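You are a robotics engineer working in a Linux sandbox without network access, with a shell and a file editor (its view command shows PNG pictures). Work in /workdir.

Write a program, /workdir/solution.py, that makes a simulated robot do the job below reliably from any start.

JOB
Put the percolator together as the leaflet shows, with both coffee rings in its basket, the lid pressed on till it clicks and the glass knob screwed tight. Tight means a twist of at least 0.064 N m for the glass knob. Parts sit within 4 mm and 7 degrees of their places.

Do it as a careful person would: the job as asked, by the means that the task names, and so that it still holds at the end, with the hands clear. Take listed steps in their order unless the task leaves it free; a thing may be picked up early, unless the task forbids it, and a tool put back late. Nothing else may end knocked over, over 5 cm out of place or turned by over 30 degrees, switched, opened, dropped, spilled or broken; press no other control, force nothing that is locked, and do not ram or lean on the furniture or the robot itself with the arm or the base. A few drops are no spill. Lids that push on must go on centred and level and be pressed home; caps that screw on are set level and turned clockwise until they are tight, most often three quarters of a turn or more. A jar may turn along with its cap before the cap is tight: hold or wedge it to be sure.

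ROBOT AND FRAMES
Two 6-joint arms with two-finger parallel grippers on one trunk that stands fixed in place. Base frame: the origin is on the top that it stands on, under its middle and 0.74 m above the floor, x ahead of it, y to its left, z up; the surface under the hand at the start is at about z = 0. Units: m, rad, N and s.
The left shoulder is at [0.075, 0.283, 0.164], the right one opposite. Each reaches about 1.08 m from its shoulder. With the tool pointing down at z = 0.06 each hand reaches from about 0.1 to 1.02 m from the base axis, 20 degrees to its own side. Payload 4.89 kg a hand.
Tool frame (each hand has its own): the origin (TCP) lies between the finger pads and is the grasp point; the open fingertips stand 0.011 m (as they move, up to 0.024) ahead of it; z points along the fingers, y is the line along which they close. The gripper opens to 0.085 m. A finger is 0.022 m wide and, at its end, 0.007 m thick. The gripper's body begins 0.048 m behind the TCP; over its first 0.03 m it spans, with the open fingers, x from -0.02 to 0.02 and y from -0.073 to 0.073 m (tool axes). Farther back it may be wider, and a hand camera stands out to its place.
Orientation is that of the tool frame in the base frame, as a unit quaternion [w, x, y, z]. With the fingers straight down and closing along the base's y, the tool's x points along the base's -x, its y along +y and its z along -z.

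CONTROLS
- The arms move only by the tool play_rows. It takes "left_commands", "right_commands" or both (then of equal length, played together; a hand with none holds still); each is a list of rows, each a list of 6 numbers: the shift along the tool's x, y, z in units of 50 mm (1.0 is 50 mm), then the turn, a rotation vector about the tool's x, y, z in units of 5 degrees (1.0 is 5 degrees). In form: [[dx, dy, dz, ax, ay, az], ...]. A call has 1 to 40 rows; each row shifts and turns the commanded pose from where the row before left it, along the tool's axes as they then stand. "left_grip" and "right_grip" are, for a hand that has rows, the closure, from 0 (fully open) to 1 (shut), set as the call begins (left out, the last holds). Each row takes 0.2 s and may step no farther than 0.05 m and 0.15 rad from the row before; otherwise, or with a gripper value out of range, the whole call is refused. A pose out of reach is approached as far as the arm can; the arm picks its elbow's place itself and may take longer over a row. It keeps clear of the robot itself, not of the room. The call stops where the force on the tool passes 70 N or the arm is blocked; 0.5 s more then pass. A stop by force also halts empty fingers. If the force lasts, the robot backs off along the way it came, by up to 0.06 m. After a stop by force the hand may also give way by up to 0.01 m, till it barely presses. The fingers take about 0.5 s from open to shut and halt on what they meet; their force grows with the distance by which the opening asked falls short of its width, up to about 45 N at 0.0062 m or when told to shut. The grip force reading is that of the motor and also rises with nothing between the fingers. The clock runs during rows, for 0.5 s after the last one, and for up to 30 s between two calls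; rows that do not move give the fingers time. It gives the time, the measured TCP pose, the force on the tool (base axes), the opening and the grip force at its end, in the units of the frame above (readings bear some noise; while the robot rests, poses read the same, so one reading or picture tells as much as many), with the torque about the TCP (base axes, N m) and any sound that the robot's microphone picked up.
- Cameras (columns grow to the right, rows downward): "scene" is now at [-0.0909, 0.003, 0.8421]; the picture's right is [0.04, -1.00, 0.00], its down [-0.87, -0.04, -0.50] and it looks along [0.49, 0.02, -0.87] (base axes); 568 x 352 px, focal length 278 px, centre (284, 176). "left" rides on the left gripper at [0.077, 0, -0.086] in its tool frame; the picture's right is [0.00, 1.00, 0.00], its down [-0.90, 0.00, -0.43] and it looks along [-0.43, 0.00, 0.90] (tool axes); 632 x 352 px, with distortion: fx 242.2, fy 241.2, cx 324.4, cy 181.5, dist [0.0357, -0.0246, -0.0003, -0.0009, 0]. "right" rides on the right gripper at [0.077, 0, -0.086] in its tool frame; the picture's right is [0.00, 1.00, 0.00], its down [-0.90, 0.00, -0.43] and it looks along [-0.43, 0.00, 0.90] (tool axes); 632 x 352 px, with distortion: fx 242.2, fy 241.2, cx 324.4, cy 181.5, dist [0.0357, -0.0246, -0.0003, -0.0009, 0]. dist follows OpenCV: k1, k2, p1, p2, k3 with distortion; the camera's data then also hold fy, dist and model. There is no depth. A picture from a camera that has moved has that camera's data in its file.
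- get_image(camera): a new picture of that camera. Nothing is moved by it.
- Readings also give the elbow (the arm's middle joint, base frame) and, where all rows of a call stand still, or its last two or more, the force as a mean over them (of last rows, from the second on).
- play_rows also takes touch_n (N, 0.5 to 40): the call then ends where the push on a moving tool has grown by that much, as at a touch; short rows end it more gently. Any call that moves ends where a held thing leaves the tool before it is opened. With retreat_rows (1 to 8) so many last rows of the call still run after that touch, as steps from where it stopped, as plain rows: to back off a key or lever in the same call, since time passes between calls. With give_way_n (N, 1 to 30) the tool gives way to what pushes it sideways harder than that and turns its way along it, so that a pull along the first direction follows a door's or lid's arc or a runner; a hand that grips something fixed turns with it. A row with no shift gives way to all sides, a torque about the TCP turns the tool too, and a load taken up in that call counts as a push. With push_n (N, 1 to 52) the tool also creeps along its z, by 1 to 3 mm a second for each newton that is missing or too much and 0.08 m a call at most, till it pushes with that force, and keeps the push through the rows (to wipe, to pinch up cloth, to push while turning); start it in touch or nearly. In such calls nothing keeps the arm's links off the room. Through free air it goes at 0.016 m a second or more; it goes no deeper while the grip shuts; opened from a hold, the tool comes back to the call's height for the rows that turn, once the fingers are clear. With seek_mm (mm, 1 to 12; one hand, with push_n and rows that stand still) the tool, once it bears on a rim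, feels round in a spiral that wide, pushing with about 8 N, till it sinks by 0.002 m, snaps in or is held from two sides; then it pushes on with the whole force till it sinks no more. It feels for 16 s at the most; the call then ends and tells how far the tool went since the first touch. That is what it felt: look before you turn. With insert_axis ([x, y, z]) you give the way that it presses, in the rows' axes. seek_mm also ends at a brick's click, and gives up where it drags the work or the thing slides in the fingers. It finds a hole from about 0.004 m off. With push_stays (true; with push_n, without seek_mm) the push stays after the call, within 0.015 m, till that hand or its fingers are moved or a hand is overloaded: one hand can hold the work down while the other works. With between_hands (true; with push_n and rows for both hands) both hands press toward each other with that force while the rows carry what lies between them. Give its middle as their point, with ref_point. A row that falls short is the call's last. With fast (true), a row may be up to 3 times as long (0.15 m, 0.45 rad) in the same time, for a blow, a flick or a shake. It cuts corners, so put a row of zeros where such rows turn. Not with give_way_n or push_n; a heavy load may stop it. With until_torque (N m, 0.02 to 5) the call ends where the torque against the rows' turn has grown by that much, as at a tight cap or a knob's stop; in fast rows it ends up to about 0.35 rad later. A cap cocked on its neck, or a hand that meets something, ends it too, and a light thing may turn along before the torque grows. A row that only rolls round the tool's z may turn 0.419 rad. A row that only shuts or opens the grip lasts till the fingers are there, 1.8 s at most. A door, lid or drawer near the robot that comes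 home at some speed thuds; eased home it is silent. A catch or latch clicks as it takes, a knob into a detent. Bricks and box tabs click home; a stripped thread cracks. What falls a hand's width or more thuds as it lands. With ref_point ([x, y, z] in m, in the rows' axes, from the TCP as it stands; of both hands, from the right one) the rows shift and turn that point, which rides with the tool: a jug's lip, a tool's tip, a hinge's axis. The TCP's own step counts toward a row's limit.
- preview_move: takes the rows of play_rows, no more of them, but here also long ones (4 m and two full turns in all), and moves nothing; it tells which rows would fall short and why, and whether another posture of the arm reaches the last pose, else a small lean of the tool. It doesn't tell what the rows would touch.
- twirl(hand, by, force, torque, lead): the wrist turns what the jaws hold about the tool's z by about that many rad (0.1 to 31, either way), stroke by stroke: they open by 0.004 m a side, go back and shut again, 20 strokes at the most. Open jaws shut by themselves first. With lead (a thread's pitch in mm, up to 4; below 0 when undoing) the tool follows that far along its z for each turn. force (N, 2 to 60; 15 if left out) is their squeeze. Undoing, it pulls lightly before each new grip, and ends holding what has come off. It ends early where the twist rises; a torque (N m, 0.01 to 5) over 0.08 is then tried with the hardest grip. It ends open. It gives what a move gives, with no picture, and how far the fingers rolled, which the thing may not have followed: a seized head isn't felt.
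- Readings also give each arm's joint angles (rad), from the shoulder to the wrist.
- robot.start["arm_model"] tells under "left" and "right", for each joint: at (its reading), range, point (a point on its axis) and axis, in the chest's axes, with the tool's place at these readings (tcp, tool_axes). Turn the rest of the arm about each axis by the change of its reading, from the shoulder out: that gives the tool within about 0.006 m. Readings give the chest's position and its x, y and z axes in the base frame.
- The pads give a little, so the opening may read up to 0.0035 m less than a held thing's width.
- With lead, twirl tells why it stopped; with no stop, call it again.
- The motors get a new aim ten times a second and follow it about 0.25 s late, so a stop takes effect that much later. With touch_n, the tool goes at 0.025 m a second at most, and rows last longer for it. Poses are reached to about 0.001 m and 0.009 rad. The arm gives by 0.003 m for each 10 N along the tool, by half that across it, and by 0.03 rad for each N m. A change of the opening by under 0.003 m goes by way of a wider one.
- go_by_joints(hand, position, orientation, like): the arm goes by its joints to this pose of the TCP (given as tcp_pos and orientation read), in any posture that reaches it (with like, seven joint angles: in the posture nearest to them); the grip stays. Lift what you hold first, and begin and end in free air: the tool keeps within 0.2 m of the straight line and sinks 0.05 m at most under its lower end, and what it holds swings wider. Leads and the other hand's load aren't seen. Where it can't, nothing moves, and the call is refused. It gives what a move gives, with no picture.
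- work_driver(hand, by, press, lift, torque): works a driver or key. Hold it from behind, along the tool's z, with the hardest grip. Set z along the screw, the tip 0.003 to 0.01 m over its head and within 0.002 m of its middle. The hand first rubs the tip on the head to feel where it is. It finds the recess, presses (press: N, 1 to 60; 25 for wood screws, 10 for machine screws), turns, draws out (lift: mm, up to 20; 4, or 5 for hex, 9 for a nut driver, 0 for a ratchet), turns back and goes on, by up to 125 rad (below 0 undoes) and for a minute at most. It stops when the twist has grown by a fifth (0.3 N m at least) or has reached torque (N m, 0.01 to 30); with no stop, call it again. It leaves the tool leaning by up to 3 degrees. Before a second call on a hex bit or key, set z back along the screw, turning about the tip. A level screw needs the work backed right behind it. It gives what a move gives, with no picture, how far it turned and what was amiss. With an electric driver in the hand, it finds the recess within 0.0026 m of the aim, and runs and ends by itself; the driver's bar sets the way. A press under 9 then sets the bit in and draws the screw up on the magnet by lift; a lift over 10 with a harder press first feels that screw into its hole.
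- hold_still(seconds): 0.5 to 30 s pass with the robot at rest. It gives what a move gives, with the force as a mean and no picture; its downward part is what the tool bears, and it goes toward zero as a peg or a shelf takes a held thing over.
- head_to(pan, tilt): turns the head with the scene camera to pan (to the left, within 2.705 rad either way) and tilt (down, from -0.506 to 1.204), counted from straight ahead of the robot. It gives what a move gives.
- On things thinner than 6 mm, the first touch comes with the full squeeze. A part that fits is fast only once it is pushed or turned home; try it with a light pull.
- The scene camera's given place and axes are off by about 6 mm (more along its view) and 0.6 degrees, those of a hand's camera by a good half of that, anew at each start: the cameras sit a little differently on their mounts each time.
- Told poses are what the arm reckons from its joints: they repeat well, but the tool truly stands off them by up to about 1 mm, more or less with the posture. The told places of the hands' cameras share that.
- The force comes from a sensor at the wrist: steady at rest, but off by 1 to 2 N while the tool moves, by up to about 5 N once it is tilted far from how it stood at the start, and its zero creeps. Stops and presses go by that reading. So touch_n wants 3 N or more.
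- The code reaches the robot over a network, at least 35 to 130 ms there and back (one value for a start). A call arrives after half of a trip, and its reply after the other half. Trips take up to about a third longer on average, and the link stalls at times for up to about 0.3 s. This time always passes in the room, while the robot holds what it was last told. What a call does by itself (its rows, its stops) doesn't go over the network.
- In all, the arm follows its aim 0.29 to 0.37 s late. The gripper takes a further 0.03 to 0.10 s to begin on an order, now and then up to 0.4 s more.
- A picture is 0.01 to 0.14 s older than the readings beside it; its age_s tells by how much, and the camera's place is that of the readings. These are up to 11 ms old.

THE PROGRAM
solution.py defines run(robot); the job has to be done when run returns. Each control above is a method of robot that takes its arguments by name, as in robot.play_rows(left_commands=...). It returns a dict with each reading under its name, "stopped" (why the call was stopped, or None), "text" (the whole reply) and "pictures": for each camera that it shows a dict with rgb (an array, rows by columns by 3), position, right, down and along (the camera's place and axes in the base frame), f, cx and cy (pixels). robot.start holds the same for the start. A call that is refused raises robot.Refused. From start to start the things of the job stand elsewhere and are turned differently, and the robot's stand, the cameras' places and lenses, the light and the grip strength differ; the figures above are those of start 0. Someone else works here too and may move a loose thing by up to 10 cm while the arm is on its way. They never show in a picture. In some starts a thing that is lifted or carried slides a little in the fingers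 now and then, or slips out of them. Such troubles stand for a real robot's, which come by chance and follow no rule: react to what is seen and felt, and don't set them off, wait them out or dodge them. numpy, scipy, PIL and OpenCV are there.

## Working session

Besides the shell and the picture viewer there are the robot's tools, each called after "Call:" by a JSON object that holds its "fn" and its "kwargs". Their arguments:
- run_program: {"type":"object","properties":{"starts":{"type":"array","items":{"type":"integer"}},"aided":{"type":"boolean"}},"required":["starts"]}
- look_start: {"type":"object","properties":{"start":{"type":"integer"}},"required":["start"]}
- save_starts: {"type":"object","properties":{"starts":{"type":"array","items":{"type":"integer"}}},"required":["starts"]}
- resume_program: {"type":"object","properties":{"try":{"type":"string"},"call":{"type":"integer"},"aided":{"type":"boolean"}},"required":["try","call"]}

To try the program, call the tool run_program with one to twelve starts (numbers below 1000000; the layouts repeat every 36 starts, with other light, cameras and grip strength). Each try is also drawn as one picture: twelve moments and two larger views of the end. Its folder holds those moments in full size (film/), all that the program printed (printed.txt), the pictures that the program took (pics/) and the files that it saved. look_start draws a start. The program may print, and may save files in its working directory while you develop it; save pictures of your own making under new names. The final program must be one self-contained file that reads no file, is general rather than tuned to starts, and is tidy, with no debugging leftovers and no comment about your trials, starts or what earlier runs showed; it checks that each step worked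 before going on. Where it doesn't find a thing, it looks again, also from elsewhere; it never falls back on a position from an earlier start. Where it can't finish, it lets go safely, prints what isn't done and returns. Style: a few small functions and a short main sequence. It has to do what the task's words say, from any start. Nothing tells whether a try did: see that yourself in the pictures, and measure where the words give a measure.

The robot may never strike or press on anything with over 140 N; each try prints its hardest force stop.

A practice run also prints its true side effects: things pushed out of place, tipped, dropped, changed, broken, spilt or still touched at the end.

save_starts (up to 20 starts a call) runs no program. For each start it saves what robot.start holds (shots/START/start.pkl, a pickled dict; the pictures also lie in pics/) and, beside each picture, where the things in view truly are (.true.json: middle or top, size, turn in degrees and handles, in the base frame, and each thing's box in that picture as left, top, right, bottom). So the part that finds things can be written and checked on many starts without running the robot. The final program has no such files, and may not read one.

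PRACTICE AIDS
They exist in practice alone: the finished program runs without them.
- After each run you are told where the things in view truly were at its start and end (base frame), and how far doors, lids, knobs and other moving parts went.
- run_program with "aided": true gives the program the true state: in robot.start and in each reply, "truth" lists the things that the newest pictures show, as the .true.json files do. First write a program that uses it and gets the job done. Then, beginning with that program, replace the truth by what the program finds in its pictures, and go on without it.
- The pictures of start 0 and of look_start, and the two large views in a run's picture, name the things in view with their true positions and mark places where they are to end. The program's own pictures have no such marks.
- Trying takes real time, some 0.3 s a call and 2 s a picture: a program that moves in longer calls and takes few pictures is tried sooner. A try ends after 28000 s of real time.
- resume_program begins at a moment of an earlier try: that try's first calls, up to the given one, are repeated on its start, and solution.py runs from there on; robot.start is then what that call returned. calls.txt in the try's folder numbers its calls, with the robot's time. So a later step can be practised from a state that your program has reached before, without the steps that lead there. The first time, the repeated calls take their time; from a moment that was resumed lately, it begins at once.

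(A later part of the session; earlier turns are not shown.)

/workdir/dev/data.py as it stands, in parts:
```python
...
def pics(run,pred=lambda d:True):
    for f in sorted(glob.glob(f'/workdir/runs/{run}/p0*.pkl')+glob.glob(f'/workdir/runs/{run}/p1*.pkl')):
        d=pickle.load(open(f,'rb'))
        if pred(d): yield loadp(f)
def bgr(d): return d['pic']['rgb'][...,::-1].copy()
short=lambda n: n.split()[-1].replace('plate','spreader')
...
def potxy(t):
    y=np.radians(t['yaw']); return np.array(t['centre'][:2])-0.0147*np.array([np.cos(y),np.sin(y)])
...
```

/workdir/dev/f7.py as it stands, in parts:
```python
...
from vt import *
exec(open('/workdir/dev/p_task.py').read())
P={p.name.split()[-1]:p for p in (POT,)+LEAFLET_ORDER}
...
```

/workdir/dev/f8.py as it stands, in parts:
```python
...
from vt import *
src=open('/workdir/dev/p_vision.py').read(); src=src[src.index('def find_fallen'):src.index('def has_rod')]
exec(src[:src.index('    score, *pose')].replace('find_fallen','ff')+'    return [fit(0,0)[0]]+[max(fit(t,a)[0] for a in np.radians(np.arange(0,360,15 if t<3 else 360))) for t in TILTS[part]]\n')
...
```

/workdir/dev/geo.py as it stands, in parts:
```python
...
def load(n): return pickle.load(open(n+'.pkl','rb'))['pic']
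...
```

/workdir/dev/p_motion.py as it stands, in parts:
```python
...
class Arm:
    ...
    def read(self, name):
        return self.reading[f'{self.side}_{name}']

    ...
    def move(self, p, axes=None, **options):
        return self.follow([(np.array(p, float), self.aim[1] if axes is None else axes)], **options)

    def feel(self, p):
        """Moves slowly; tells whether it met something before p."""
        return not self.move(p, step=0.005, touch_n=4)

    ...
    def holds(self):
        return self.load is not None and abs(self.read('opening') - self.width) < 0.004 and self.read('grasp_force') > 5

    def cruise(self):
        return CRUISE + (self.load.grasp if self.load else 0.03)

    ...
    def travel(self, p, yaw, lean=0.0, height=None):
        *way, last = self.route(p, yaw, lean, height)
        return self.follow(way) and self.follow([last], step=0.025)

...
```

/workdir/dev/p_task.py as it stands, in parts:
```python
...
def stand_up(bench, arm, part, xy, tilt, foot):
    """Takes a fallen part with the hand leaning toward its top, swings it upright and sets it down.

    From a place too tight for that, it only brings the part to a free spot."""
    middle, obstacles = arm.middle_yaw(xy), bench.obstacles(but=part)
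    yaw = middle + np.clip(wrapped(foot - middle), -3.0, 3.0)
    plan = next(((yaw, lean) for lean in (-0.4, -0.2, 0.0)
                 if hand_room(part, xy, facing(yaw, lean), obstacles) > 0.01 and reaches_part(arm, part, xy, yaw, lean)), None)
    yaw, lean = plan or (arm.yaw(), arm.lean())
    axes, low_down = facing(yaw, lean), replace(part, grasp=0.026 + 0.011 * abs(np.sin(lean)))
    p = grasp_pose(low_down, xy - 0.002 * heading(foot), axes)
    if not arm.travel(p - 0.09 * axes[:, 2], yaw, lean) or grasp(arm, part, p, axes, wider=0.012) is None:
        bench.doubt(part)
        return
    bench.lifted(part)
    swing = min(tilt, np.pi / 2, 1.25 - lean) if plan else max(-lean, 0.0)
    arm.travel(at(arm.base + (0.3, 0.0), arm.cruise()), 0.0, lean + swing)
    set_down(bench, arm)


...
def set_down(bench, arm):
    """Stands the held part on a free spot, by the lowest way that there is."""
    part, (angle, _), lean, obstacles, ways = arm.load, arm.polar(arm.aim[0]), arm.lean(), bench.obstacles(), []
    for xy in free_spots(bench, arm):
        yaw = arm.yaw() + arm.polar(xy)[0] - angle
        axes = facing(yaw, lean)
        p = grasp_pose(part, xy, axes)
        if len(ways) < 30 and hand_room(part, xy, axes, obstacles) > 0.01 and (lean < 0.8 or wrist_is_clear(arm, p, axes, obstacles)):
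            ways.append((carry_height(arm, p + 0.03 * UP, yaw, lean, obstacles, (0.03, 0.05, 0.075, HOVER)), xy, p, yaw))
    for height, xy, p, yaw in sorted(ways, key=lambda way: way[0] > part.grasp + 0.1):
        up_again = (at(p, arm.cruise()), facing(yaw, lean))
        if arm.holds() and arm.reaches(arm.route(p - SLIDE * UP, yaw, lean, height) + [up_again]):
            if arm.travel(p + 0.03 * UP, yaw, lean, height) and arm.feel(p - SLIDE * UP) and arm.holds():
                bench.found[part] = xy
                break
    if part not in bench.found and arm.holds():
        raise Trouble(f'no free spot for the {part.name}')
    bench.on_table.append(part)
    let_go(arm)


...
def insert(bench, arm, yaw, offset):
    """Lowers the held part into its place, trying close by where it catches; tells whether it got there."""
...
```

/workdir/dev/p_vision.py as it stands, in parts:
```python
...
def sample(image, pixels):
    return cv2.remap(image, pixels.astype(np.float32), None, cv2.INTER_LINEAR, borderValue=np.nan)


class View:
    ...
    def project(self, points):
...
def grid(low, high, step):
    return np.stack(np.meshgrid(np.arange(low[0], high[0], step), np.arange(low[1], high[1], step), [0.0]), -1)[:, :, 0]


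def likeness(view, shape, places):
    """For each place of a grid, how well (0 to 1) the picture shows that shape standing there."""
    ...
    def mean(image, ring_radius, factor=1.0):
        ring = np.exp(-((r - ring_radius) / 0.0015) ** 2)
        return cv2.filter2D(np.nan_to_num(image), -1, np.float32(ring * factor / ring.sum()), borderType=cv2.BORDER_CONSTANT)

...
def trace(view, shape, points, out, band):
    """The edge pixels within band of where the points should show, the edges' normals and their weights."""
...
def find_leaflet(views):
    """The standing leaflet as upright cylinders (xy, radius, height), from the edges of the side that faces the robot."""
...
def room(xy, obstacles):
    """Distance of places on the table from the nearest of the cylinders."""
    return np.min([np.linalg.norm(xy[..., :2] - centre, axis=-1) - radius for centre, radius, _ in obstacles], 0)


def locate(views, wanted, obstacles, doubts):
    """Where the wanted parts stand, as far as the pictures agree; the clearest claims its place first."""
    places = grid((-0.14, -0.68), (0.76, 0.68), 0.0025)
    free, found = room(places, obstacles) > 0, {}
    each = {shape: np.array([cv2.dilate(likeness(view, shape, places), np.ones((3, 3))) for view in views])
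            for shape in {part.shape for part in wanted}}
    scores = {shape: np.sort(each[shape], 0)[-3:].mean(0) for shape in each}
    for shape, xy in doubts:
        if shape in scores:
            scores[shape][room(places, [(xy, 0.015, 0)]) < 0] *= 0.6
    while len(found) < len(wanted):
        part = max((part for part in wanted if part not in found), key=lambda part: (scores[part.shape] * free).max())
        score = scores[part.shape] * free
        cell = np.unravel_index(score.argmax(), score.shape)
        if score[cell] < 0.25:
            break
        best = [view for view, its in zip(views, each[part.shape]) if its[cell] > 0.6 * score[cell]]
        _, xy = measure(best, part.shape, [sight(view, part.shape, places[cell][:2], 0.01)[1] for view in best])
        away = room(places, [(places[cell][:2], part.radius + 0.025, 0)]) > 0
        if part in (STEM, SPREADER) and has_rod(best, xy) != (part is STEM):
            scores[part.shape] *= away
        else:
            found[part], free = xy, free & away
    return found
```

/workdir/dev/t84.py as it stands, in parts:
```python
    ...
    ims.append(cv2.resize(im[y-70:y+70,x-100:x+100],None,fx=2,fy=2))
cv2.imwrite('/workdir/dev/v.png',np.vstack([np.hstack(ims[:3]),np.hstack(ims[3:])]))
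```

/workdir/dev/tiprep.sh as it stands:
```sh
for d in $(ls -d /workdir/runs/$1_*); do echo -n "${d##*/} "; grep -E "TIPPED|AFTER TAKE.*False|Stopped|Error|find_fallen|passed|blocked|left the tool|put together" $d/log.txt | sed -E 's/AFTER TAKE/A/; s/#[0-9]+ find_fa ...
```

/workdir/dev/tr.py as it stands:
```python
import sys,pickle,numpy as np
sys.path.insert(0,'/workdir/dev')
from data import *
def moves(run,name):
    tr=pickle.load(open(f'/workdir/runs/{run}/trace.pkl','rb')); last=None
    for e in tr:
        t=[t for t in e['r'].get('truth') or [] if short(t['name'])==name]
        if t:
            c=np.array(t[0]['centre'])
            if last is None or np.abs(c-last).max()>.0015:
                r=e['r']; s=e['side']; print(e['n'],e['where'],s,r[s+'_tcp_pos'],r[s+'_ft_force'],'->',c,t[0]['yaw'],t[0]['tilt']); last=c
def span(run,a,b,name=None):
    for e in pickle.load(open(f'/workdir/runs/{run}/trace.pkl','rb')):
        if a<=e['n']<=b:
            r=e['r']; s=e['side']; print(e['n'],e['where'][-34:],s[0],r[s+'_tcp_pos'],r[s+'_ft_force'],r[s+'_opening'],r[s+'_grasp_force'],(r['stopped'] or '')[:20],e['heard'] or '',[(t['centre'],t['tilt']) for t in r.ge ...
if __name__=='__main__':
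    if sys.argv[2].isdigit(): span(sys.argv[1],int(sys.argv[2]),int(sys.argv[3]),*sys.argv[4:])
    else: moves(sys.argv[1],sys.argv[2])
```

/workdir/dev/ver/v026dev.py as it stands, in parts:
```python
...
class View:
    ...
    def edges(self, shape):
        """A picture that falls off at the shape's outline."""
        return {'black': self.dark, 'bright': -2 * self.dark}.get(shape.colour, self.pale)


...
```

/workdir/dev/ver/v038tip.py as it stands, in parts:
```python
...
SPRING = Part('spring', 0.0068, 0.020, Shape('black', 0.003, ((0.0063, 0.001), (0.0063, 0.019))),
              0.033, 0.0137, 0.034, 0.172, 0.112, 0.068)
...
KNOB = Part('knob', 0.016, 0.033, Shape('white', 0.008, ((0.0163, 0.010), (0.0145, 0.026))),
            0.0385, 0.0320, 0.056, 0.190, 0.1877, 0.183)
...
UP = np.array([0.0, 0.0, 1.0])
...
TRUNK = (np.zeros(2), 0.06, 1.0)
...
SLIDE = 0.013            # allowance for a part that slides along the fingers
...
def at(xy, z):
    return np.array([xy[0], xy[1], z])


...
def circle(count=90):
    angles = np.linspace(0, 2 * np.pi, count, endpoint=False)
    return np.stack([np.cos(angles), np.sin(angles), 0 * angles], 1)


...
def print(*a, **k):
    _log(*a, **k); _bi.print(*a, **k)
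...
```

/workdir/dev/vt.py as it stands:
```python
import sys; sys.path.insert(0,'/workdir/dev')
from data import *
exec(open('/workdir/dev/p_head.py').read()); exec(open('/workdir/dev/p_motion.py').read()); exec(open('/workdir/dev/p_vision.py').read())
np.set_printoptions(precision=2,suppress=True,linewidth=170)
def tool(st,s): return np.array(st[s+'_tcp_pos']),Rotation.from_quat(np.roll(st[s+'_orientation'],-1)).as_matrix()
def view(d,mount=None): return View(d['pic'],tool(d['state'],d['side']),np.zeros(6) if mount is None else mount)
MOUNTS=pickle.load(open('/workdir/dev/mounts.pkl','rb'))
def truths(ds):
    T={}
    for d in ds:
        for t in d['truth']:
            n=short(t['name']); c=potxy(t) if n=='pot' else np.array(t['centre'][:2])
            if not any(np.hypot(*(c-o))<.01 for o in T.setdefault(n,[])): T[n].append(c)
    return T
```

```bash
cd /workdir && cat > dev/g1.py <<'E'
"""survey groups: true vs best false peak for spring and knob, with the false one's room to the leaflet"""
import sys,os; sys.path.insert(0,'/workdir/dev')
from vt import *
from multiprocessing import Pool
cv2.setNumThreads(1)
def one(run):
    ds=list(pics(run,lambda d:d['where'].endswith(('survey>look',)) and 'fit_part' in d['where']))
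    out=[]
    for i in range(0,min(len(ds),20),10):
        g=ds[i:i+10]
        if len(g)<10: continue
        T={}
        for d in g:
            for t in d['truth'] or []: T.setdefault(short(t['name']),[]).append(t)
        vs=[view(d,d['mount']) for d in g]; lf=find_leaflet(vs)
        places=grid((-0.14,-0.68),(0.76,0.68),0.0025); rm=room(places,lf+[TRUNK])
        for part,name in ((SPRING,'spring'),(KNOB,'knob')):
            if f'[{name}]' not in g[0]['where']: continue
            sc=np.sort([cv2.dilate(likeness(v,part.shape,places),np.ones((3,3))) for v in vs],0)[-3:].mean(0)
            others=[(potxy(t) if n=='pot' else np.array(t['centre'][:2]),{'pot':.0625,'lid':.0515,'ring':.029,'knob':.016,'spring':.007}.get(n,.04)+.025,0) for n,ts in T.items() if n not in('leaflet',) for t in ts[:12]]
            true=None
            if name in T:
                t=T[name][0]; true=(round(float(sc[room(places,[(np.array(t['centre'][:2]),.012,0)])<0].max()),2),t['tilt'])
            ok=room(places,others)>0
            f=[]
            for m in (0,.012,.02):
                s=sc*ok*(rm>m); c=np.unravel_index(s.argmax(),s.shape); f.append((round(float(s[c]),2),round(1000*rm[c])))
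            out.append((run,name,true,f))
    return out
if __name__=='__main__':
    runs=[os.path.basename(r) for p in sys.argv[1:] for r in sorted(glob.glob(f'/workdir/runs/{p}*'))]
    for o in Pool(2).imap(one,runs):
        for l in o: print(*l,flush=True)
E
timeout 560 python dev/g1.py 039 038
```

```text
039_start1 spring (0.56, 90) [(0.46, 68), (0.46, 68), (0.46, 68)]
039_start1 knob (0.52, 46) [(0.21, 1), (0.18, 12), (0.17, 511)]
039_start2 spring (0.63, 90) [(0.47, 3), (0.44, 76), (0.44, 76)]
039_start23 spring (0.55, 90) [(0.42, 218), (0.42, 218), (0.42, 218)]
039_start24 spring (0.57, 90) [(0.45, 10), (0.38, 207), (0.38, 207)]
039_start24 spring (0.58, 180) [(0.45, 10), (0.38, 207), (0.38, 207)]
039_start4 spring (0.63, 90) [(0.45, 138), (0.45, 138), (0.45, 138)]
039_start4 spring (0.54, 90) [(0.44, 132), (0.44, 132), (0.44, 132)]
039_start5 spring (0.54, 90) [(0.34, 0), (0.34, 500), (0.34, 500)]
039_start9 spring (0.56, 0) [(0.44, 194), (0.44, 194), (0.44, 194)]
039_start9 knob (0.55, 46) [(0.29, 1), (0.23, 19), (0.23, 22)]
039_start96 spring (0.56, 90) [(0.46, 8), (0.41, 210), (0.41, 210)]
039_start96 spring (0.56, 90) [(0.47, 10), (0.4, 207), (0.4, 207)]
038_start20 spring (0.58, 90) [(0.41, 164), (0.41, 164), (0.41, 164)]
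038_start20 knob (0.51, 46) [(0.31, 1), (0.19, 27), (0.19, 27)]
038_start25 spring (0.58, 90) [(0.39, 0), (0.35, 28), (0.35, 28)]
038_start25 spring (0.59, 90) [(0.41, 0), (0.29, 25), (0.29, 25)]
038_start26 spring (0.6, 0) [(0.51, 1), (0.4, 180), (0.4, 180)]
038_start26 knob (0.46, 0) [(0.2, 0), (0.2, 415), (0.2, 415)]
038_start30 spring (0.58, 90) [(0.38, 2), (0.33, 47), (0.33, 47)]
038_start30 knob (0.55, 90) [(0.22, 1), (0.18, 12), (0.16, 31)]
038_start4 spring (0.59, 90) [(0.44, 129), (0.44, 129), (0.44, 129)]
038_start4 knob (0.49, 0) [(0.28, 1), (0.15, 13), (0.13, 44)]
038_start96 spring (0.64, 0) [(0.47, 10), (0.41, 204), (0.41, 204)]
038_start96 knob (0.54, 0) [(0.23, 0), (0.22, 20), (0.22, 20)]
```

```bash
cd /workdir && cat > dev/g2.py <<'E'
import sys,glob,pickle,re,collections,numpy as np
R=collections.defaultdict(list)
for p in sys.argv[1:]:
  for r in sorted(glob.glob(f'/workdir/runs/{p}*')):
    try: tr=pickle.load(open(r+'/trace.pkl','rb'))
    except Exception: continue
    for e in tr:
        w=e['where']; m=re.search(r'fit_part\[([a-z ]+)\]',w)
        if not m or 'stand_up' in w or '_tip' in w: continue
        s=e['side']; o=e['r'][s+'_opening']; g=e['r'][s+'_grasp_force']
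        if w.endswith('take>grasp>grip') and g>5: R[m.group(1),'grasp'].append(o)
        if 'insert>line_up' in w and g>5: R[m.group(1),'insert'].append(o)
        if 'screw_knob' in w and g>5: R[m.group(1),'screw'].append(o)
for k in sorted(R):
    v=np.sort(R[k])*1000; print(k,len(v),v[:3].round(1),np.median(v).round(1),v[-6:].round(1))
E
python dev/g2.py 028 030 031 032 038 039; python dev/tr.py 039_start1 596 625 knob | cut -c1-170 | head -24
```

```text
('basket', 'grasp') 73 [12.2 12.3 12.3] 13.3 [13.7 13.7 13.7 13.7 13.7 13.7]
('basket', 'insert') 244 [12.2 12.2 12.2] 13.2 [13.7 13.7 13.7 13.7 13.7 13.7]
('first ring', 'grasp') 75 [57.1 57.1 57.1] 58.8 [60.1 60.1 60.1 60.1 60.1 60.2]
('first ring', 'insert') 240 [56.8 56.8 56.8] 58.8 [60.1 60.1 60.2 60.2 60.2 60.2]
('knob', 'grasp') 81 [30.7 30.7 30.7] 31.6 [32.  32.1 32.1 32.1 35.3 35.8]
('knob', 'insert') 236 [29.1 29.1 29.1] 31.5 [35.3 35.3 35.8 35.8 35.8 35.8]
('knob', 'screw') 560 [28.2 29.1 30.7] 31.4 [35.8 35.8 35.8 35.8 36.1 36.5]
('lid', 'grasp') 69 [37.9 38.  38.1] 39.6 [40.  40.  40.  40.  40.  40.1]
('lid', 'insert') 236 [37.9 37.9 37.9] 39.6 [40.  40.  40.1 40.1 40.1 40.1]
('second ring', 'grasp') 92 [57.  57.1 57.1] 58.9 [60.  60.1 60.1 60.1 60.1 60.1]
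('second ring', 'insert') 240 [56.6 56.6 56.6] 58.9 [60.1 60.1 60.1 60.1 60.1 60.1]
('spreader', 'grasp') 81 [16.3 16.3 16.3] 17.5 [18.1 18.1 18.1 18.1 18.1 18.1]
('spreader', 'insert') 240 [16.3 16.3 16.3] 17.5 [18.1 18.1 18.1 18.1 18.1 18.1]
('spring', 'grasp') 83 [0. 0. 0.] 13.2 [13.7 13.7 13.7 13.7 13.7 13.7]
('spring', 'insert') 244 [12.3 12.3 12.3] 13.2 [13.7 13.7 13.7 13.7 13.7 13.7]
('stem', 'grasp') 66 [6.6 6.6 6.6] 6.8 [6.9 6.9 6.9 6.9 6.9 6.9]
('stem', 'insert') 248 [6.6 6.6 6.6] 6.8 [6.9 6.9 6.9 6.9 6.9 6.9]
596 it_part[knob]>take>look_round>move r [0.3614, -0.3993, 0.0793] [0.1, -0.6, -0.4] 0.0563 0.2   [([0.362, -0.399, 0.018], 46)]
597 part[knob]>take>grasp>line_up>move r [0.3617, -0.3995, 0.0737] [-0.5, -0.5, 0.6] 0.0563 0.0   [([0.362, -0.399, 0.018], 46)]
598 part[knob]>take>grasp>line_up>move r [0.3624, -0.3986, 0.0699] [-0.2, 0.4, 0.4] 0.0563 0.1   [([0.362, -0.399, 0.018], 46)]
599 part[knob]>take>grasp>line_up>move r [0.3614, -0.3987, 0.0667] [0.5, -0.1, 0.1] 0.0563 0.1   [([0.362, -0.399, 0.018], 46)]
600 part[knob]>take>grasp>line_up>move r [0.3623, -0.3996, 0.0637] [-0.3, 0.0, 0.3] 0.0563 0.1   [([0.362, -0.399, 0.018], 46)]
601 it_part[knob]>take>grasp>feel>move r [0.3624, -0.3995, 0.0382] [0.4, -1.0, 0.0] 0.0563 0.0   [([0.362, -0.399, 0.018], 46)]
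602 ob]>fit_part[knob]>take>grasp>grip r [0.3624, -0.3994, 0.0383] [0.1, -0.7, 0.4] 0.0353 43.3   [([0.361, -0.4, 0.018], 48)]
603 ob]>fit_part[knob]>take>grasp>move r [0.362, -0.3994, 0.0682] [-0.4, -0.6, -2.2] 0.0353 43.1   [([0.361, -0.4, 0.048], 48)]
605 [knob]>fit_part[knob]>hover>travel r [0.2393, 0.0672, 0.2582] [0.3, -0.3, -0.7] 0.0353 42.5   [([0.239, 0.068, 0.238], 48)]
606 [knob]>fit_part[knob]>hover>travel r [0.2394, 0.0672, 0.2583] [0.0, -0.1, -0.8] 0.0353 43.5   [([0.239, 0.068, 0.238], 48)]
608 rt[knob]>fit_part[knob]>hover>move r [0.2946, 0.0943, 0.2543] [-0.2, -0.4, -1.2] 0.0353 43.1   [([0.295, 0.095, 0.234], 48)]
609 fit_part[knob]>insert>line_up>move r [0.2935, 0.0945, 0.2506] [0.0, -1.0, -0.5] 0.0353 43.0   [([0.294, 0.095, 0.23], 48)]
610 fit_part[knob]>insert>line_up>move r [0.2935, 0.0955, 0.2474] [0.4, -0.5, -1.1] 0.0353 42.8   [([0.294, 0.096, 0.227], 48)]
611 fit_part[knob]>insert>line_up>move r [0.2934, 0.0951, 0.2442] [-0.5, -0.2, -0.6] 0.0353 43.2   [([0.293, 0.096, 0.224], 48)]
612 fit_part[knob]>insert>line_up>move r [0.2933, 0.0952, 0.242] [-0.6, -0.5, -0.8] 0.0353 43.4   [([0.293, 0.096, 0.222], 48)]
613 b]>fit_part[knob]>insert>feel>move r [0.2938, 0.0953, 0.2255] [0.5, -1.7, 0.8] 0.0353 42.9 stopped in row 6 (ri  [([0.294, 0.096, 0.205], 48)]
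615 rt[knob]>fit_part[knob]>screw_knob r [0.2939, 0.0949, 0.2252] [-1.2, -4.8, 10.6] 0.0353 43.3   [([0.294, 0.096, 0.205], 48)]
616 ob]>fit_part[knob]>screw_knob>roll r [0.294, 0.0951, 0.2247] [-1.0, -6.6, 13.5] 0.0353 43.0   [([0.293, 0.096, 0.204], 48)]
617 ob]>fit_part[knob]>screw_knob>grip r [0.2939, 0.0947, 0.2249] [0.3, -0.2, -1.6] 0.0448 0.0   [([0.293, 0.095, 0.204], 50)]
618 ]>fit_part[knob]>screw_knob>travel r [0.2932, 0.0952, 0.229] [-0.1, -0.1, -1.5] 0.0448 0.2   [([0.293, 0.095, 0.204], 50)]
619 ]>fit_part[knob]>screw_knob>travel r [0.2932, 0.0952, 0.229] [-0.3, -0.6, -1.0] 0.0448 0.1   [([0.293, 0.095, 0.204], 50)]
620 ]>fit_part[knob]>screw_knob>travel r [0.2943, 0.0956, 0.2366] [0.3, -0.3, -0.4] 0.0448 0.0   [([0.293, 0.095, 0.204], 50)]
621 part[knob]>screw_knob>line_up>move r [0.2944, 0.0956, 0.2332] [-0.7, -0.1, -0.7] 0.0448 0.0   [([0.293, 0.095, 0.204], 50)]
622 part[knob]>screw_knob>line_up>move r [0.2942, 0.0951, 0.2292] [-0.5, -0.2, -0.1] 0.0448 0.1   [([0.293, 0.095, 0.204], 50)]
```

```bash
cd /workdir && python - <<'E'
import glob,pickle
for p in '028 030 031 032 038 039'.split():
  for r in sorted(glob.glob(f'/workdir/runs/{p}*')):
    try: tr=pickle.load(open(r+'/trace.pkl','rb'))
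    except Exception: continue
    for e in tr:
        w=e['where']; s=e['side']; o=e['r'][s+'_opening']; g=e['r'][s+'_grasp_force']
        if '[knob]' in w and 'stand_up' not in w and '_tip' not in w and g>5 and w.endswith('grip') and (o>.033 or o<.03):
            print(r[-12:],e['n'],w[-30:],o,[(t['centre'],t['tilt']) for t in e['r'].get('truth') or [] if 'knob' in t['name']])
E
python - <<'E'
import re
s=open('/workdir/dev/p_motion.py').read()
s=s.replace('''    def feel(self, p):
        """Moves slowly; tells whether it met something before p."""
        return not self.move(p, step=0.005, touch_n=4)''','''    def feel(self, p, step=0.005):
        """Moves slowly; tells whether it met something before p."""
        return not self.move(p, step=step, touch_n=4)''')
s=s.replace('''abs(self.read('opening') - self.width) < 0.004 and''','''-0.004 < self.read('opening') - self.width < 0.0025 and''')
open('/workdir/dev/p_motion.py','w').write(s)
s=open('/workdir/dev/p_vision.py').read()
s=s.replace("room(places, obstacles) > 0, {}","room(places, obstacles) > 0.012, {}").replace("< 0] *= 0.6","< 0] *= 0.8")
open('/workdir/dev/p_vision.py','w').write(s)
s=open('/workdir/dev/p_task.py').read()
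s=s.replace("arm.feel(p - SLIDE * UP) and arm.holds()","arm.feel(p - SLIDE * UP, step=0.0025) and arm.holds()")
s=s.replace('''    From a place too tight for that, it only brings the part to a free spot."""''','''    Where there is no room for that, it only brings the part to a free spot."""''')
s=s.replace('''    arm.travel(at(arm.base + (0.3, 0.0), arm.cruise()), 0.0, lean + swing)
    set_down(bench, arm)
''','''    aloft = at(arm.base + (0.3, 0.0), arm.cruise())
    arm.travel(aloft, 0.0, lean + swing)
    try:
        set_down(bench, arm)
    except Trouble:
        bench.helper = arm
        arm.travel(aloft, 0.0)
        set_down(bench, arm)
''')
open('/workdir/dev/p_task.py','w').write(s)
E
cat dev/build.sh
```

```text
s/028_start6 454 it_part[knob]>insert>feel>grip 0.0 [([0.267, -0.013, 0.204], 0)]
/032_start96 400 fit_part[knob]>take>grasp>grip 0.0358 [([0.169, -0.143, 0.016], 90)]
/032_start96 422 fit_part[knob]>screw_knob>grip 0.0358 [([0.363, 0.072, 0.204], 88)]
/032_start96 433 fit_part[knob]>screw_knob>grip 0.0336 [([0.362, 0.071, 0.204], 86)]
/032_start96 451 fit_part[knob]>screw_knob>grip 0.0365 [([0.362, 0.071, 0.204], 83)]
s/039_start1 602 fit_part[knob]>take>grasp>grip 0.0353 [([0.361, -0.4, 0.018], 48)]
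s/039_start1 625 fit_part[knob]>screw_knob>grip 0.0361 [([0.294, 0.095, 0.204], 50)]
cd /workdir/dev
cat p_head.py p_motion.py p_vision.py p_task.py > ../solution.py
if [ "$1" = dev ]; then cat proxy.py >> ../solution.py; fi
python -m pyflakes ../solution.py 2>/dev/null; python -m py_compile ../solution.py; wc -l ../solution.py
```

```bash
cd /workdir && sh dev/build.sh dev && cat dev/tip2.py >> solution.py && python -m py_compile solution.py
```

```text
1045 ../solution.py
```

Call:
{"fn": "run_program", "kwargs": {"starts": [1,2,96,24,10,17], "aided": true}}

```text
start 1: the program ran to its end; ended at 1463 s after 844 calls; force stops 0; side effects: none; picture: runs/040_start1/film.png
truly, at the start (base frame, m): percolator pot middle [0.309, 0.099, 0.08], turned 16.0 degrees; pump stem middle [0.355, 0.255, 0.084], turned 175.0 degrees; basket spring middle [0.254, 0.422, 0.01], turned 63.0 degrees; coffee basket middle [0.476, 0.256, 0.027], turned 22.0 degrees; coffee filter ring middle [0.432, 0.443, 0.011], turned 1.0 degrees; spreader plate middle [0.181, -0.293, 0.011], turned 67.0 degrees; percolator lid middle [0.368, -0.281, 0.019], turned 122.0 degrees; glass knob middle [0.252, -0.159, 0.016], turned -173.0 degrees; percolator leaflet middle [0.602, -0.041, 0.133], turned -84.0 degrees
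truly, at the end (base frame, m): percolator pot middle [0.302, 0.09, 0.08], turned -43.0 degrees; percolator lid middle [0.291, 0.1, 0.171], turned 57.0 degrees; glass knob middle [0.292, 0.1, 0.204], turned 0.0 degrees; percolator leaflet middle [0.602, -0.041, 0.133], turned -84.0 degrees
truly, parts that move: brown gift box left inner wall turns from 90 (shut) to 0 (open) degrees: 0 at the start, 0 to 0 on the way, 0 at the end
Stopped: the knob does not get tight. Not in place: knob

start 2: the program ran to its end; ended at 1048 s after 591 calls; force stops 0; side effects: none; picture: runs/040_start2/film.png
truly, at the start (base frame, m): percolator pot middle [0.317, 0.057, 0.08], turned 15.0 degrees; pump stem middle [0.327, 0.212, 0.084], turned -165.0 degrees; basket spring middle [0.413, 0.363, 0.01], turned 135.0 degrees; coffee basket middle [0.374, 0.496, 0.027], turned 157.0 degrees; coffee filter ring middle [0.342, 0.334, 0.011], turned 50.0 degrees; coffee filter ring middle [0.25, 0.313, 0.011], turned 175.0 degrees; spreader plate middle [0.121, 0.175, 0.011], turned 163.0 degrees; percolator lid middle [0.153, -0.203, 0.019], turned -126.0 degrees; glass knob middle [0.173, 0.005, 0.016], turned -61.0 degrees; percolator leaflet middle [0.599, 0.19, 0.133], turned -91.0 degrees; holder leaflet middle [0.549, 0.97, 0.133], turned -90.0 degrees
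truly, at the end (base frame, m): percolator pot middle [0.318, 0.056, 0.08], turned 14.0 degrees; pump stem middle [0.303, 0.053, 0.088], turned -61.0 degrees; spreader plate middle [0.304, 0.053, 0.147], turned -36.0 degrees; percolator lid middle [0.304, 0.052, 0.171], turned 171.0 degrees; glass knob middle [0.304, 0.052, 0.204], turned 174.0 degrees; percolator leaflet middle [0.599, 0.19, 0.133], turned -91.0 degrees
Stopped: the knob does not get tight. Not in place: knob

start 96: the program ran to its end; ended at 1384 s after 797 calls; force stops 0; side effects: none; picture: runs/040_start96/film.png
truly, at the start (base frame, m): percolator pot middle [0.348, 0.074, 0.08], turned 167.0 degrees; pump stem middle [0.18, 0.085, 0.084], turned 87.0 degrees; basket spring middle [0.359, 0.235, 0.01], turned -23.0 degrees; coffee basket middle [0.469, 0.399, 0.027], turned 172.0 degrees; coffee filter ring middle [0.29, 0.229, 0.011], turned 58.0 degrees; coffee filter ring middle [0.358, 0.46, 0.011], turned -114.0 degrees; spreader plate middle [0.12, -0.055, 0.011], turned 24.0 degrees; percolator lid middle [0.344, -0.199, 0.019], turned 98.0 degrees; glass knob middle [0.052, -0.243, 0.016], turned 67.0 degrees; percolator leaflet middle [0.579, 0.021, 0.133], turned -89.0 degrees
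truly, at the end (base frame, m): percolator pot middle [0.348, 0.075, 0.08], turned 166.0 degrees; percolator lid middle [0.363, 0.071, 0.171], turned -12.0 degrees; glass knob middle [0.363, 0.071, 0.199], turned 54.0 degrees; percolator leaflet middle [0.579, 0.021, 0.133], turned -89.0 degrees
The second ring slipped out of the left hand.
The percolator is put together.

start 24: the program ran to its end; ended at 915 s after 531 calls; force stops 0; side effects: none; picture: runs/040_start24/film.png
truly, at the start (base frame, m): percolator pot middle [0.348, 0.074, 0.08], turned 167.0 degrees; pump stem middle [0.18, 0.085, 0.084], turned 87.0 degrees; basket spring middle [0.359, 0.235, 0.01], turned -23.0 degrees; coffee basket middle [0.469, 0.399, 0.027], turned 172.0 degrees; coffee filter ring middle [0.29, 0.229, 0.011], turned 58.0 degrees; coffee filter ring middle [0.358, 0.46, 0.011], turned -114.0 degrees; spreader plate middle [0.12, -0.055, 0.011], turned 24.0 degrees; percolator lid middle [0.344, -0.199, 0.019], turned 98.0 degrees; glass knob middle [0.052, -0.243, 0.016], turned 67.0 degrees; percolator leaflet middle [0.579, 0.021, 0.133], turned -89.0 degrees
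truly, at the end (base frame, m): percolator pot middle [0.349, 0.075, 0.08], turned 165.0 degrees; percolator lid middle [0.363, 0.072, 0.171], turned -6.0 degrees; glass knob middle [0.363, 0.072, 0.199], turned 5.0 degrees; percolator leaflet middle [0.579, 0.021, 0.133], turned -89.0 degrees
The percolator is put together.

start 10: the program ran to its end; ended at 966 s after 572 calls; force stops 0; side effects: none; picture: runs/040_start10/film.png
truly, at the start (base frame, m): percolator pot middle [0.301, -0.044, 0.08], turned 6.0 degrees; pump stem middle [0.354, 0.102, 0.084], turned 56.0 degrees; coffee basket middle [0.476, 0.237, 0.027], turned 30.0 degrees; coffee filter ring middle [0.277, 0.24, 0.011], turned -50.0 degrees; coffee filter ring middle [0.115, 0.048, 0.011], turned -117.0 degrees; spreader plate middle [0.232, -0.273, 0.011], turned 40.0 degrees; percolator lid middle [0.394, -0.357, 0.019], turned -153.0 degrees; glass knob middle [0.337, -0.18, 0.016], turned 109.0 degrees; percolator leaflet middle [0.619, -0.06, 0.133], turned -94.0 degrees
truly, at the end (base frame, m): percolator pot middle [0.3, -0.043, 0.08], turned 5.0 degrees; percolator lid middle [0.285, -0.045, 0.171], turned 151.0 degrees; glass knob middle [0.285, -0.045, 0.199], turned 59.0 degrees; percolator leaflet middle [0.619, -0.06, 0.133], turned -94.0 degrees
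The percolator is put together.

start 17: the program ran to its end; ended at 1113 s after 661 calls; force stops 0; side effects: none; picture: runs/040_start17/film.png
truly, at the start (base frame, m): percolator pot middle [0.354, 0.043, 0.08], turned -92.0 degrees; pump stem middle [0.155, 0.023, 0.084], turned -95.0 degrees; coffee basket middle [0.301, 0.232, 0.027], turned -131.0 degrees; coffee filter ring middle [0.5, 0.463, 0.011], turned -160.0 degrees; coffee filter ring middle [0.186, 0.36, 0.011], turned -80.0 degrees; spreader plate middle [0.209, -0.107, 0.011], turned 162.0 degrees; percolator lid middle [0.348, -0.152, 0.019], turned 99.0 degrees; glass knob middle [0.429, -0.324, 0.016], turned -8.0 degrees; percolator leaflet middle [0.538, 0.169, 0.133], turned -89.0 degrees
truly, at the end (base frame, m): percolator pot middle [0.355, 0.044, 0.08], turned -94.0 degrees; percolator lid middle [0.356, 0.058, 0.171], turned -14.0 degrees; glass knob middle [0.356, 0.058, 0.199], turned 9.0 degrees; percolator leaflet middle [0.538, 0.169, 0.133], turned -89.0 degrees
The percolator is put together.
```

```bash
cd /workdir && sh dev/tiprep.sh 040; for s in 1 2; do grep -A70 "TIPPED knob" runs/040_start$s/log.txt | grep -v "locate\|handle at\|plan_grasp" | cut -c1-150 | tail -22; echo; done
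```

```text
040_start1 T spring 0.258 0.403 58.0, 90)|F 1.571, 2.618)|A  spring 0.279 0.48 -27.0, 0)|FNone|FNone|T knob 0.266 -0.141 143.0, 90)|FNone|F 1.571, 4.189)|A WRONG knob 0.372 -0.422 50.0, 180)|F 3.142, 0.7854)|A  knob 0.373 -0.416 -88.0, 90)|F 0.8, 3.403)|A  knob 0.38 -0.424 -155.0, 180)|FNone|Stopped: the knob does not get tight. Not in place: knob|
040_start10 T spring 0.109 -0.012 72.0, 90)|F 1.571, 2.88)|A  spring 0.356 -0.479 -11.0, 90)|F 1.571, 1.309)|A  spring 0.358 -0.48 -101.0, 180)|FNone|T knob 0.335 -0.168 125.0, 0)|FNone|OK|
040_start17 T spring 0.256 0.08 15.0, 90)|F 1.571, 1.833)|A  spring 0.35 0.42 90.0, 90)|F 1.571, 0)|A  spring 0.309 0.481 53.0, 0)|FNone|FNone|T knob 0.429 -0.339 -46.0, 46)|F 0.8, 0.5236)|A  knob 0.367 -0.42 -74.0, 0)|FNone|OK|
040_start2 T spring 0.417 0.371 162.0, 0)|FNone|T knob 0.2 0.034 -107.0, 90)|F 0.8, 6.021)|A  knob 0.383 0.419 -49.0, 180)|FNone|Stopped: the knob does not get tight. Not in place: knob|
040_start24 FNone|T knob 0.062 -0.252 88.0, 46)|F 0.8, 3.403)|A  knob 0.353 -0.421 -1.0, 46)|F 0.8, 1.571)|A  knob 0.366 -0.419 -96.0, 0)|FNone|OK|
040_start96 T spring 0.358 0.203 25.0, 90)|FNone|FNone|FNone|F 1.571, 2.094)|A  spring 0.358 0.36 169.0, 90)|F 1.571, 1.309)|A  spring 0.199 0.479 158.0, 180)|FNone|FNone|SLIP|T knob 0.059 -0.243 74.0, 0)|FNone|FNone|OK|
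   #705 see approach knob h 0.129 s 0.72 q 0.36 shift 0.5 err [-0.9, 0.5] z -0.002 tilt 90
   #707 see approach knob h 0.080 s 0.65 q 0.30 shift 0.5 err [-0.4, 0.5] z -0.002 tilt 90
#720 find_fallen knob -> ([0.372, -0.4158], 0.8, 3.403)
   #736 t=1220.8 fit_part[knob]>fit_part[knob]>take>stand_up>stand_up>set_down>feel>move [0.3684, -0.4204, 0.035] w=0.0339  the force on the tool chan
#738 set_down right -> None at [0.387, -0.4201, 0.0807] top 0.081
#738 stand_up right knob -> None
AFTER TAKE  knob False ([0.38, -0.424, 0.016], -155.0, 180)
#738 take knob -> None
   #743 see approach knob h 0.218 s 0.73 q 0.68 shift 19.6 err [-2.0, 0.5] z 0.0 tilt 180
   #745 see approach knob h 0.129 s 0.67 q 0.52 shift 1.2 err [-3.1, 0.1] z 0.0 tilt 180
   #747 see approach knob h 0.080 s 0.64 q 0.49 shift 1.5 err [-1.6, 0.4] z 0.0 tilt 180
#760 find_fallen knob -> None
#767 take knob -> (right, 0.0002704)
   #772 see hover lid h 0.259 s 0.85 q 0.72 shift 1.0 err [-0.4, 0.0] z 0.152 tilt 0
#773 hover right -> 3.607
   #778 t=1283.8 fit_part[knob]>fit_part[knob]>insert>feel>move [0.2944, 0.0944, 0.2276] w=0.0308  the force on the tool changed by as much as w
#778 insert right -> True tcp [0.2944, 0.0944, 0.2276] torque [0.18, 0.05, 0.0]
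#799 tighten right -> False
#816 tighten right -> False
#833 tighten right -> False
#841 screw_knob right -> False tcp [0.2908, 0.0995, 0.2217] torque [0.0, -0.03, 0.0]
Stopped: the knob does not get tight. Not in place: knob

   #467 see approach knob h 0.118 s 0.53 q 0.39 shift 0.5 err [2.4, -0.4] z -0.006 tilt 90
   #469 see approach knob h 0.074 s 0.60 q 0.40 shift 0.3 err [2.7, -0.4] z -0.006 tilt 90
#470 find_fallen knob -> ([0.195, 0.0348], 0.8, 6.021)
   #486 t=824.1 fit_part[knob]>fit_part[knob]>take>stand_up>stand_up>set_down>feel>move [0.3681, 0.4194, 0.039] w=0.032  the force on the tool changed
#488 set_down left -> None at [0.3877, 0.4193, 0.0852] top 0.085
#488 stand_up left knob -> None
AFTER TAKE  knob False ([0.383, 0.419, 0.016], -49.0, 180)
#488 take knob -> None
   #493 see approach knob h 0.218 s 0.78 q 0.78 shift 24.8 err [-3.0, -0.3] z 0.0 tilt 180
   #495 see approach knob h 0.129 s 0.72 q 0.70 shift 1.3 err [-1.8, 0.2] z 0.0 tilt 180
   #497 see approach knob h 0.080 s 0.63 q 0.63 shift 0.2 err [-1.6, -0.0] z 0.0 tilt 180
#506 find_fallen knob -> None
#513 take knob -> (left, -0.000141)
   #517 see hover lid h 0.259 s 0.79 q 0.69 shift 0.9 err [0.2, -0.8] z 0.152 tilt 0
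#518 hover left -> 2.019
   #523 t=872.7 fit_part[knob]>fit_part[knob]>insert>feel>move [0.3024, 0.0537, 0.2268] w=0.0312  the force on the tool changed by as much as w
#523 insert left -> True tcp [0.3024, 0.0537, 0.2268] torque [0.02, 0.03, 0.0]
#544 tighten left -> False
#562 tighten left -> False
#580 tighten left -> False
#588 screw_knob left -> False tcp [0.3044, 0.0523, 0.2216] torque [-0.02, 0.05, 0.01]
Stopped: the knob does not get tight. Not in place: knob
```

```bash
cd /workdir && cat > dev/g3.py <<'E'
import sys,collections; sys.path.insert(0,'/workdir/dev')
from vt import *
G=collections.defaultdict(list)
for r in sorted(sum([glob.glob('/workdir/runs/'+p+'*') for p in sys.argv[1:]],[])):
    groups=[]
    for d in pics(r.split('/')[-1],lambda d:'look_round' in d['where'] and '[knob]' in d['where']):
        n=int(d['file'][-8:-4])
        if groups and n-groups[-1][0]<8: groups[-1][0]=n; groups[-1][1].append(d)
        else: groups.append([n,[d]])
    for n,ds in groups:
        t=[t for d in ds for t in d['truth'] if short(t['name'])=='knob']
        if t: G[int(round(t[0]['tilt']/45)*45)].append((r,n,t[0],ds))
print({k:len(v) for k,v in G.items()})
rows=[]
for k,idx in ((0,range(0,12,4)),(180,range(5))):
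  for i in idx:
    if i>=len(G[k]): continue
    r,n,t,ds=G[k][i]; tiles=[]
    for d in ds:
        v=view(d,d['mount']); u,w=v.project(np.array(t['centre'])).astype(int)
        im=cv2.copyMakeBorder(bgr(d),50,50,50,50,cv2.BORDER_CONSTANT)[w+10:w+90,u+10:u+90]
        tiles.append(cv2.resize(im,(200,200),interpolation=cv2.INTER_CUBIC))
    tiles+=[np.zeros((200,200,3),np.uint8)]*(4-len(tiles))
    cv2.putText(tiles[0],f'{k} {r[-10:]}',(2,14),0,.45,(0,0,255),1); rows.append(np.hstack(tiles))
if len(rows)%2: rows.append(0*rows[0])
h=len(rows)//2
cv2.imwrite('/workdir/dev/v.png',np.hstack([np.vstack(rows[:h]),np.vstack(rows[h:])]))
E
python dev/g3.py 037 038 039 040
```

```text
{45: 14, 0: 22, 90: 7, 180: 4}
```

View /workdir/dev/v.png

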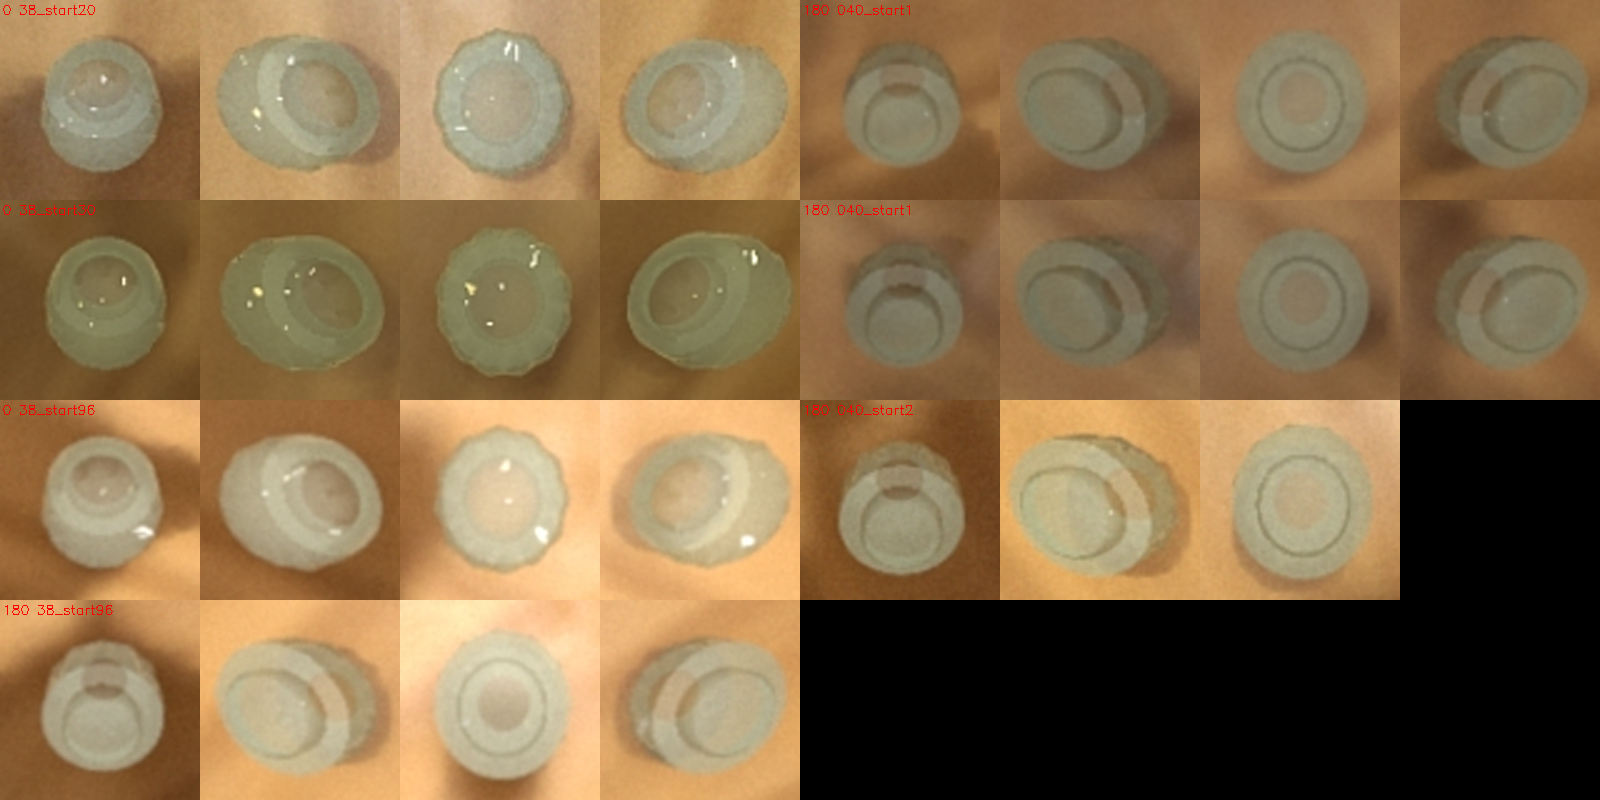

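```bash
cd /workdir && cat > dev/g4.py <<'E'
import sys,collections; sys.path.insert(0,'/workdir/dev')
from vt import *
G=collections.defaultdict(list)
for r in sorted(sum([glob.glob('/workdir/runs/'+p+'*') for p in sys.argv[1:]],[])):
    groups=[]
    for d in pics(r.split('/')[-1],lambda d:'look_round' in d['where'] and '[knob]' in d['where']):
        n=int(d['file'][-8:-4])
        if groups and n-groups[-1][0]<8: groups[-1][0]=n; groups[-1][1].append(d)
        else: groups.append([n,[d]])
    for n,ds in groups:
        t=[t for d in ds for t in d['truth'] if short(t['name'])=='knob']
        if t: G[int(round(t[0]['tilt']/45)*45)].append((np.array(t[0]['centre'][:2]),[view(d,d['mount']) for d in ds]))
def spig(view,xy,r,z,w):
    places=grid(xy-.006,xy+.006,.0003).reshape(-1,1,3)+z*UP
    a,b,c=(sample(view.edges['bright'],view.project(places+q*circle(40))) for q in (r-w,r,r+w))
    return np.nan_to_num(np.minimum(a,c)/b-1).mean(1).max()
for r,z,w in [(.0100,.032,.0012),(.0103,.032,.0012),(.0106,.032,.0012),(.0103,.030,.0012),(.0103,.032,.0016),(.0109,.032,.0012)]:
    print(r,z,w,end=': ')
    for k in sorted(G):
        S=[[spig(v,xy,r,z,w) for v in vs] for xy,vs in G[k]]
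        m=[100*np.max(s) for s in S]; f=[100*s[0] for s in S]
        print(k,'max %.1f..%.1f first %.1f..%.1f |'%(min(m),max(m),min(f),max(f)),end=' ')
    print()
E
python dev/g4.py 037 038 039 040
```

```text
0.01 0.032 0.0012: 0 max -0.7..0.5 first -1.3..-0.1 | 45 max -0.5..0.1 first -0.9..-0.2 | 90 max -1.4..1.1 first -1.4..0.0 | 180 max 4.4..8.6 first 0.4..2.3 | 
0.0103 0.032 0.0012: 0 max -0.7..0.5 first -1.3..-0.1 | 45 max -0.6..0.2 first -1.0..-0.4 | 90 max -1.7..1.4 first -1.7..0.5 | 180 max 1.7..5.0 first 0.2..1.9 | 
0.0106 0.032 0.0012: 0 max -0.7..0.5 first -1.4..-0.2 | 45 max -0.5..0.1 first -1.1..-0.1 | 90 max -1.5..1.4 first -1.5..0.2 | 180 max 0.6..1.2 first 0.1..0.9 | 
0.0103 0.03 0.0012: 0 max -0.8..0.5 first -1.3..-0.1 | 45 max -0.6..0.1 first -0.9..-0.4 | 90 max -1.1..1.0 first -1.1..0.4 | 180 max 3.0..6.9 first 0.2..2.1 | 
0.0103 0.032 0.0016: 0 max -0.7..1.2 first -1.7..0.4 | 45 max -0.4..0.5 first -1.2..-0.1 | 90 max -1.9..2.0 first -1.9..1.2 | 180 max 3.5..6.9 first 1.6..4.2 | 
0.0109 0.032 0.0012: 0 max -0.6..0.6 first -1.4..-0.2 | 45 max -0.5..0.1 first -1.0..-0.2 | 90 max -1.5..1.1 first -1.5..0.2 | 180 max 0.4..0.6 first -0.3..0.4 | 
```

```bash
cd /workdir && sed -i 's/^for r,z,w in .*/for r,z,w in [(.0100,.032,.0016),(.0097,.032,.0012),(.0097,.032,.0016),(.0100,.030,.0014),(.0100,.034,.0014),(.0094,.032,.0014)]:/' dev/g4.py && python dev/g4.py 037 038 039 040; python dev/f8.py 037 038 039 040
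```

```text
0.01 0.032 0.0016: 0 max -0.8..0.9 first -1.8..0.6 | 45 max -0.6..0.4 first -1.0..-0.0 | 90 max -2.0..1.7 first -2.0..0.7 | 180 max 5.5..9.4 first 1.6..4.6 | 
0.0097 0.032 0.0012: 0 max -0.6..0.4 first -1.3..0.1 | 45 max -0.5..0.5 first -1.1..0.5 | 90 max -1.0..0.8 first -1.2..-0.1 | 180 max 4.5..6.9 first 0.9..1.7 | 
0.0097 0.032 0.0016: 0 max -0.9..0.8 first -1.8..0.8 | 45 max -0.7..0.8 first -1.0..0.8 | 90 max -1.5..1.5 first -1.5..0.1 | 180 max 5.7..8.5 first 2.0..4.0 | 
0.01 0.03 0.0014: 0 max -0.7..0.6 first -1.4..0.3 | 45 max -0.5..0.3 first -0.9..0.3 | 90 max -0.8..1.3 first -1.3..-0.0 | 180 max 5.5..8.9 first 1.1..3.1 | 
0.01 0.034 0.0014: 0 max -0.9..0.7 first -1.6..0.2 | 45 max -0.6..0.2 first -1.1..-0.2 | 90 max -1.3..1.7 first -1.3..0.8 | 180 max 4.4..8.4 first 1.0..3.4 | 
0.0094 0.032 0.0014: 0 max -0.7..0.6 first -1.5..0.6 | 45 max -0.4..1.0 first -1.4..1.0 | 90 max -0.9..1.1 first -1.4..0.1 | 180 max 3.0..3.9 first 1.8..2.5 | 
('knob', 0) 41 views [ 0  1  1  4 35] stand 0.62..0.91 -0.358..-0.021 -0.263..-0.065 -0.065..-0.010
[-2.04 -1.71 -1.46 -1.32 -1.03]
('knob', 45) 17 views [ 0  0  1  3 13] stand 0.53..0.73 0.003..0.205 -0.026..0.054 0.008..0.062
('knob', 90) 17 views [ 0  2  2  2 11] stand 0.52..0.78 -0.120..0.134 -0.020..0.245 -0.030..0.052
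('knob', 180) 4 views [0 0 0 1 3] stand 0.63..0.83 -0.183..-0.113 -0.146..-0.092 0.034..0.063
('spring', 0) 25 views [ 0  1  2  4 18] stand 0.68..0.89 -0.424..-0.048
('spring', 90) 37 views [ 0 10  8  6 13] stand 0.02..0.75 -0.004..0.481
```

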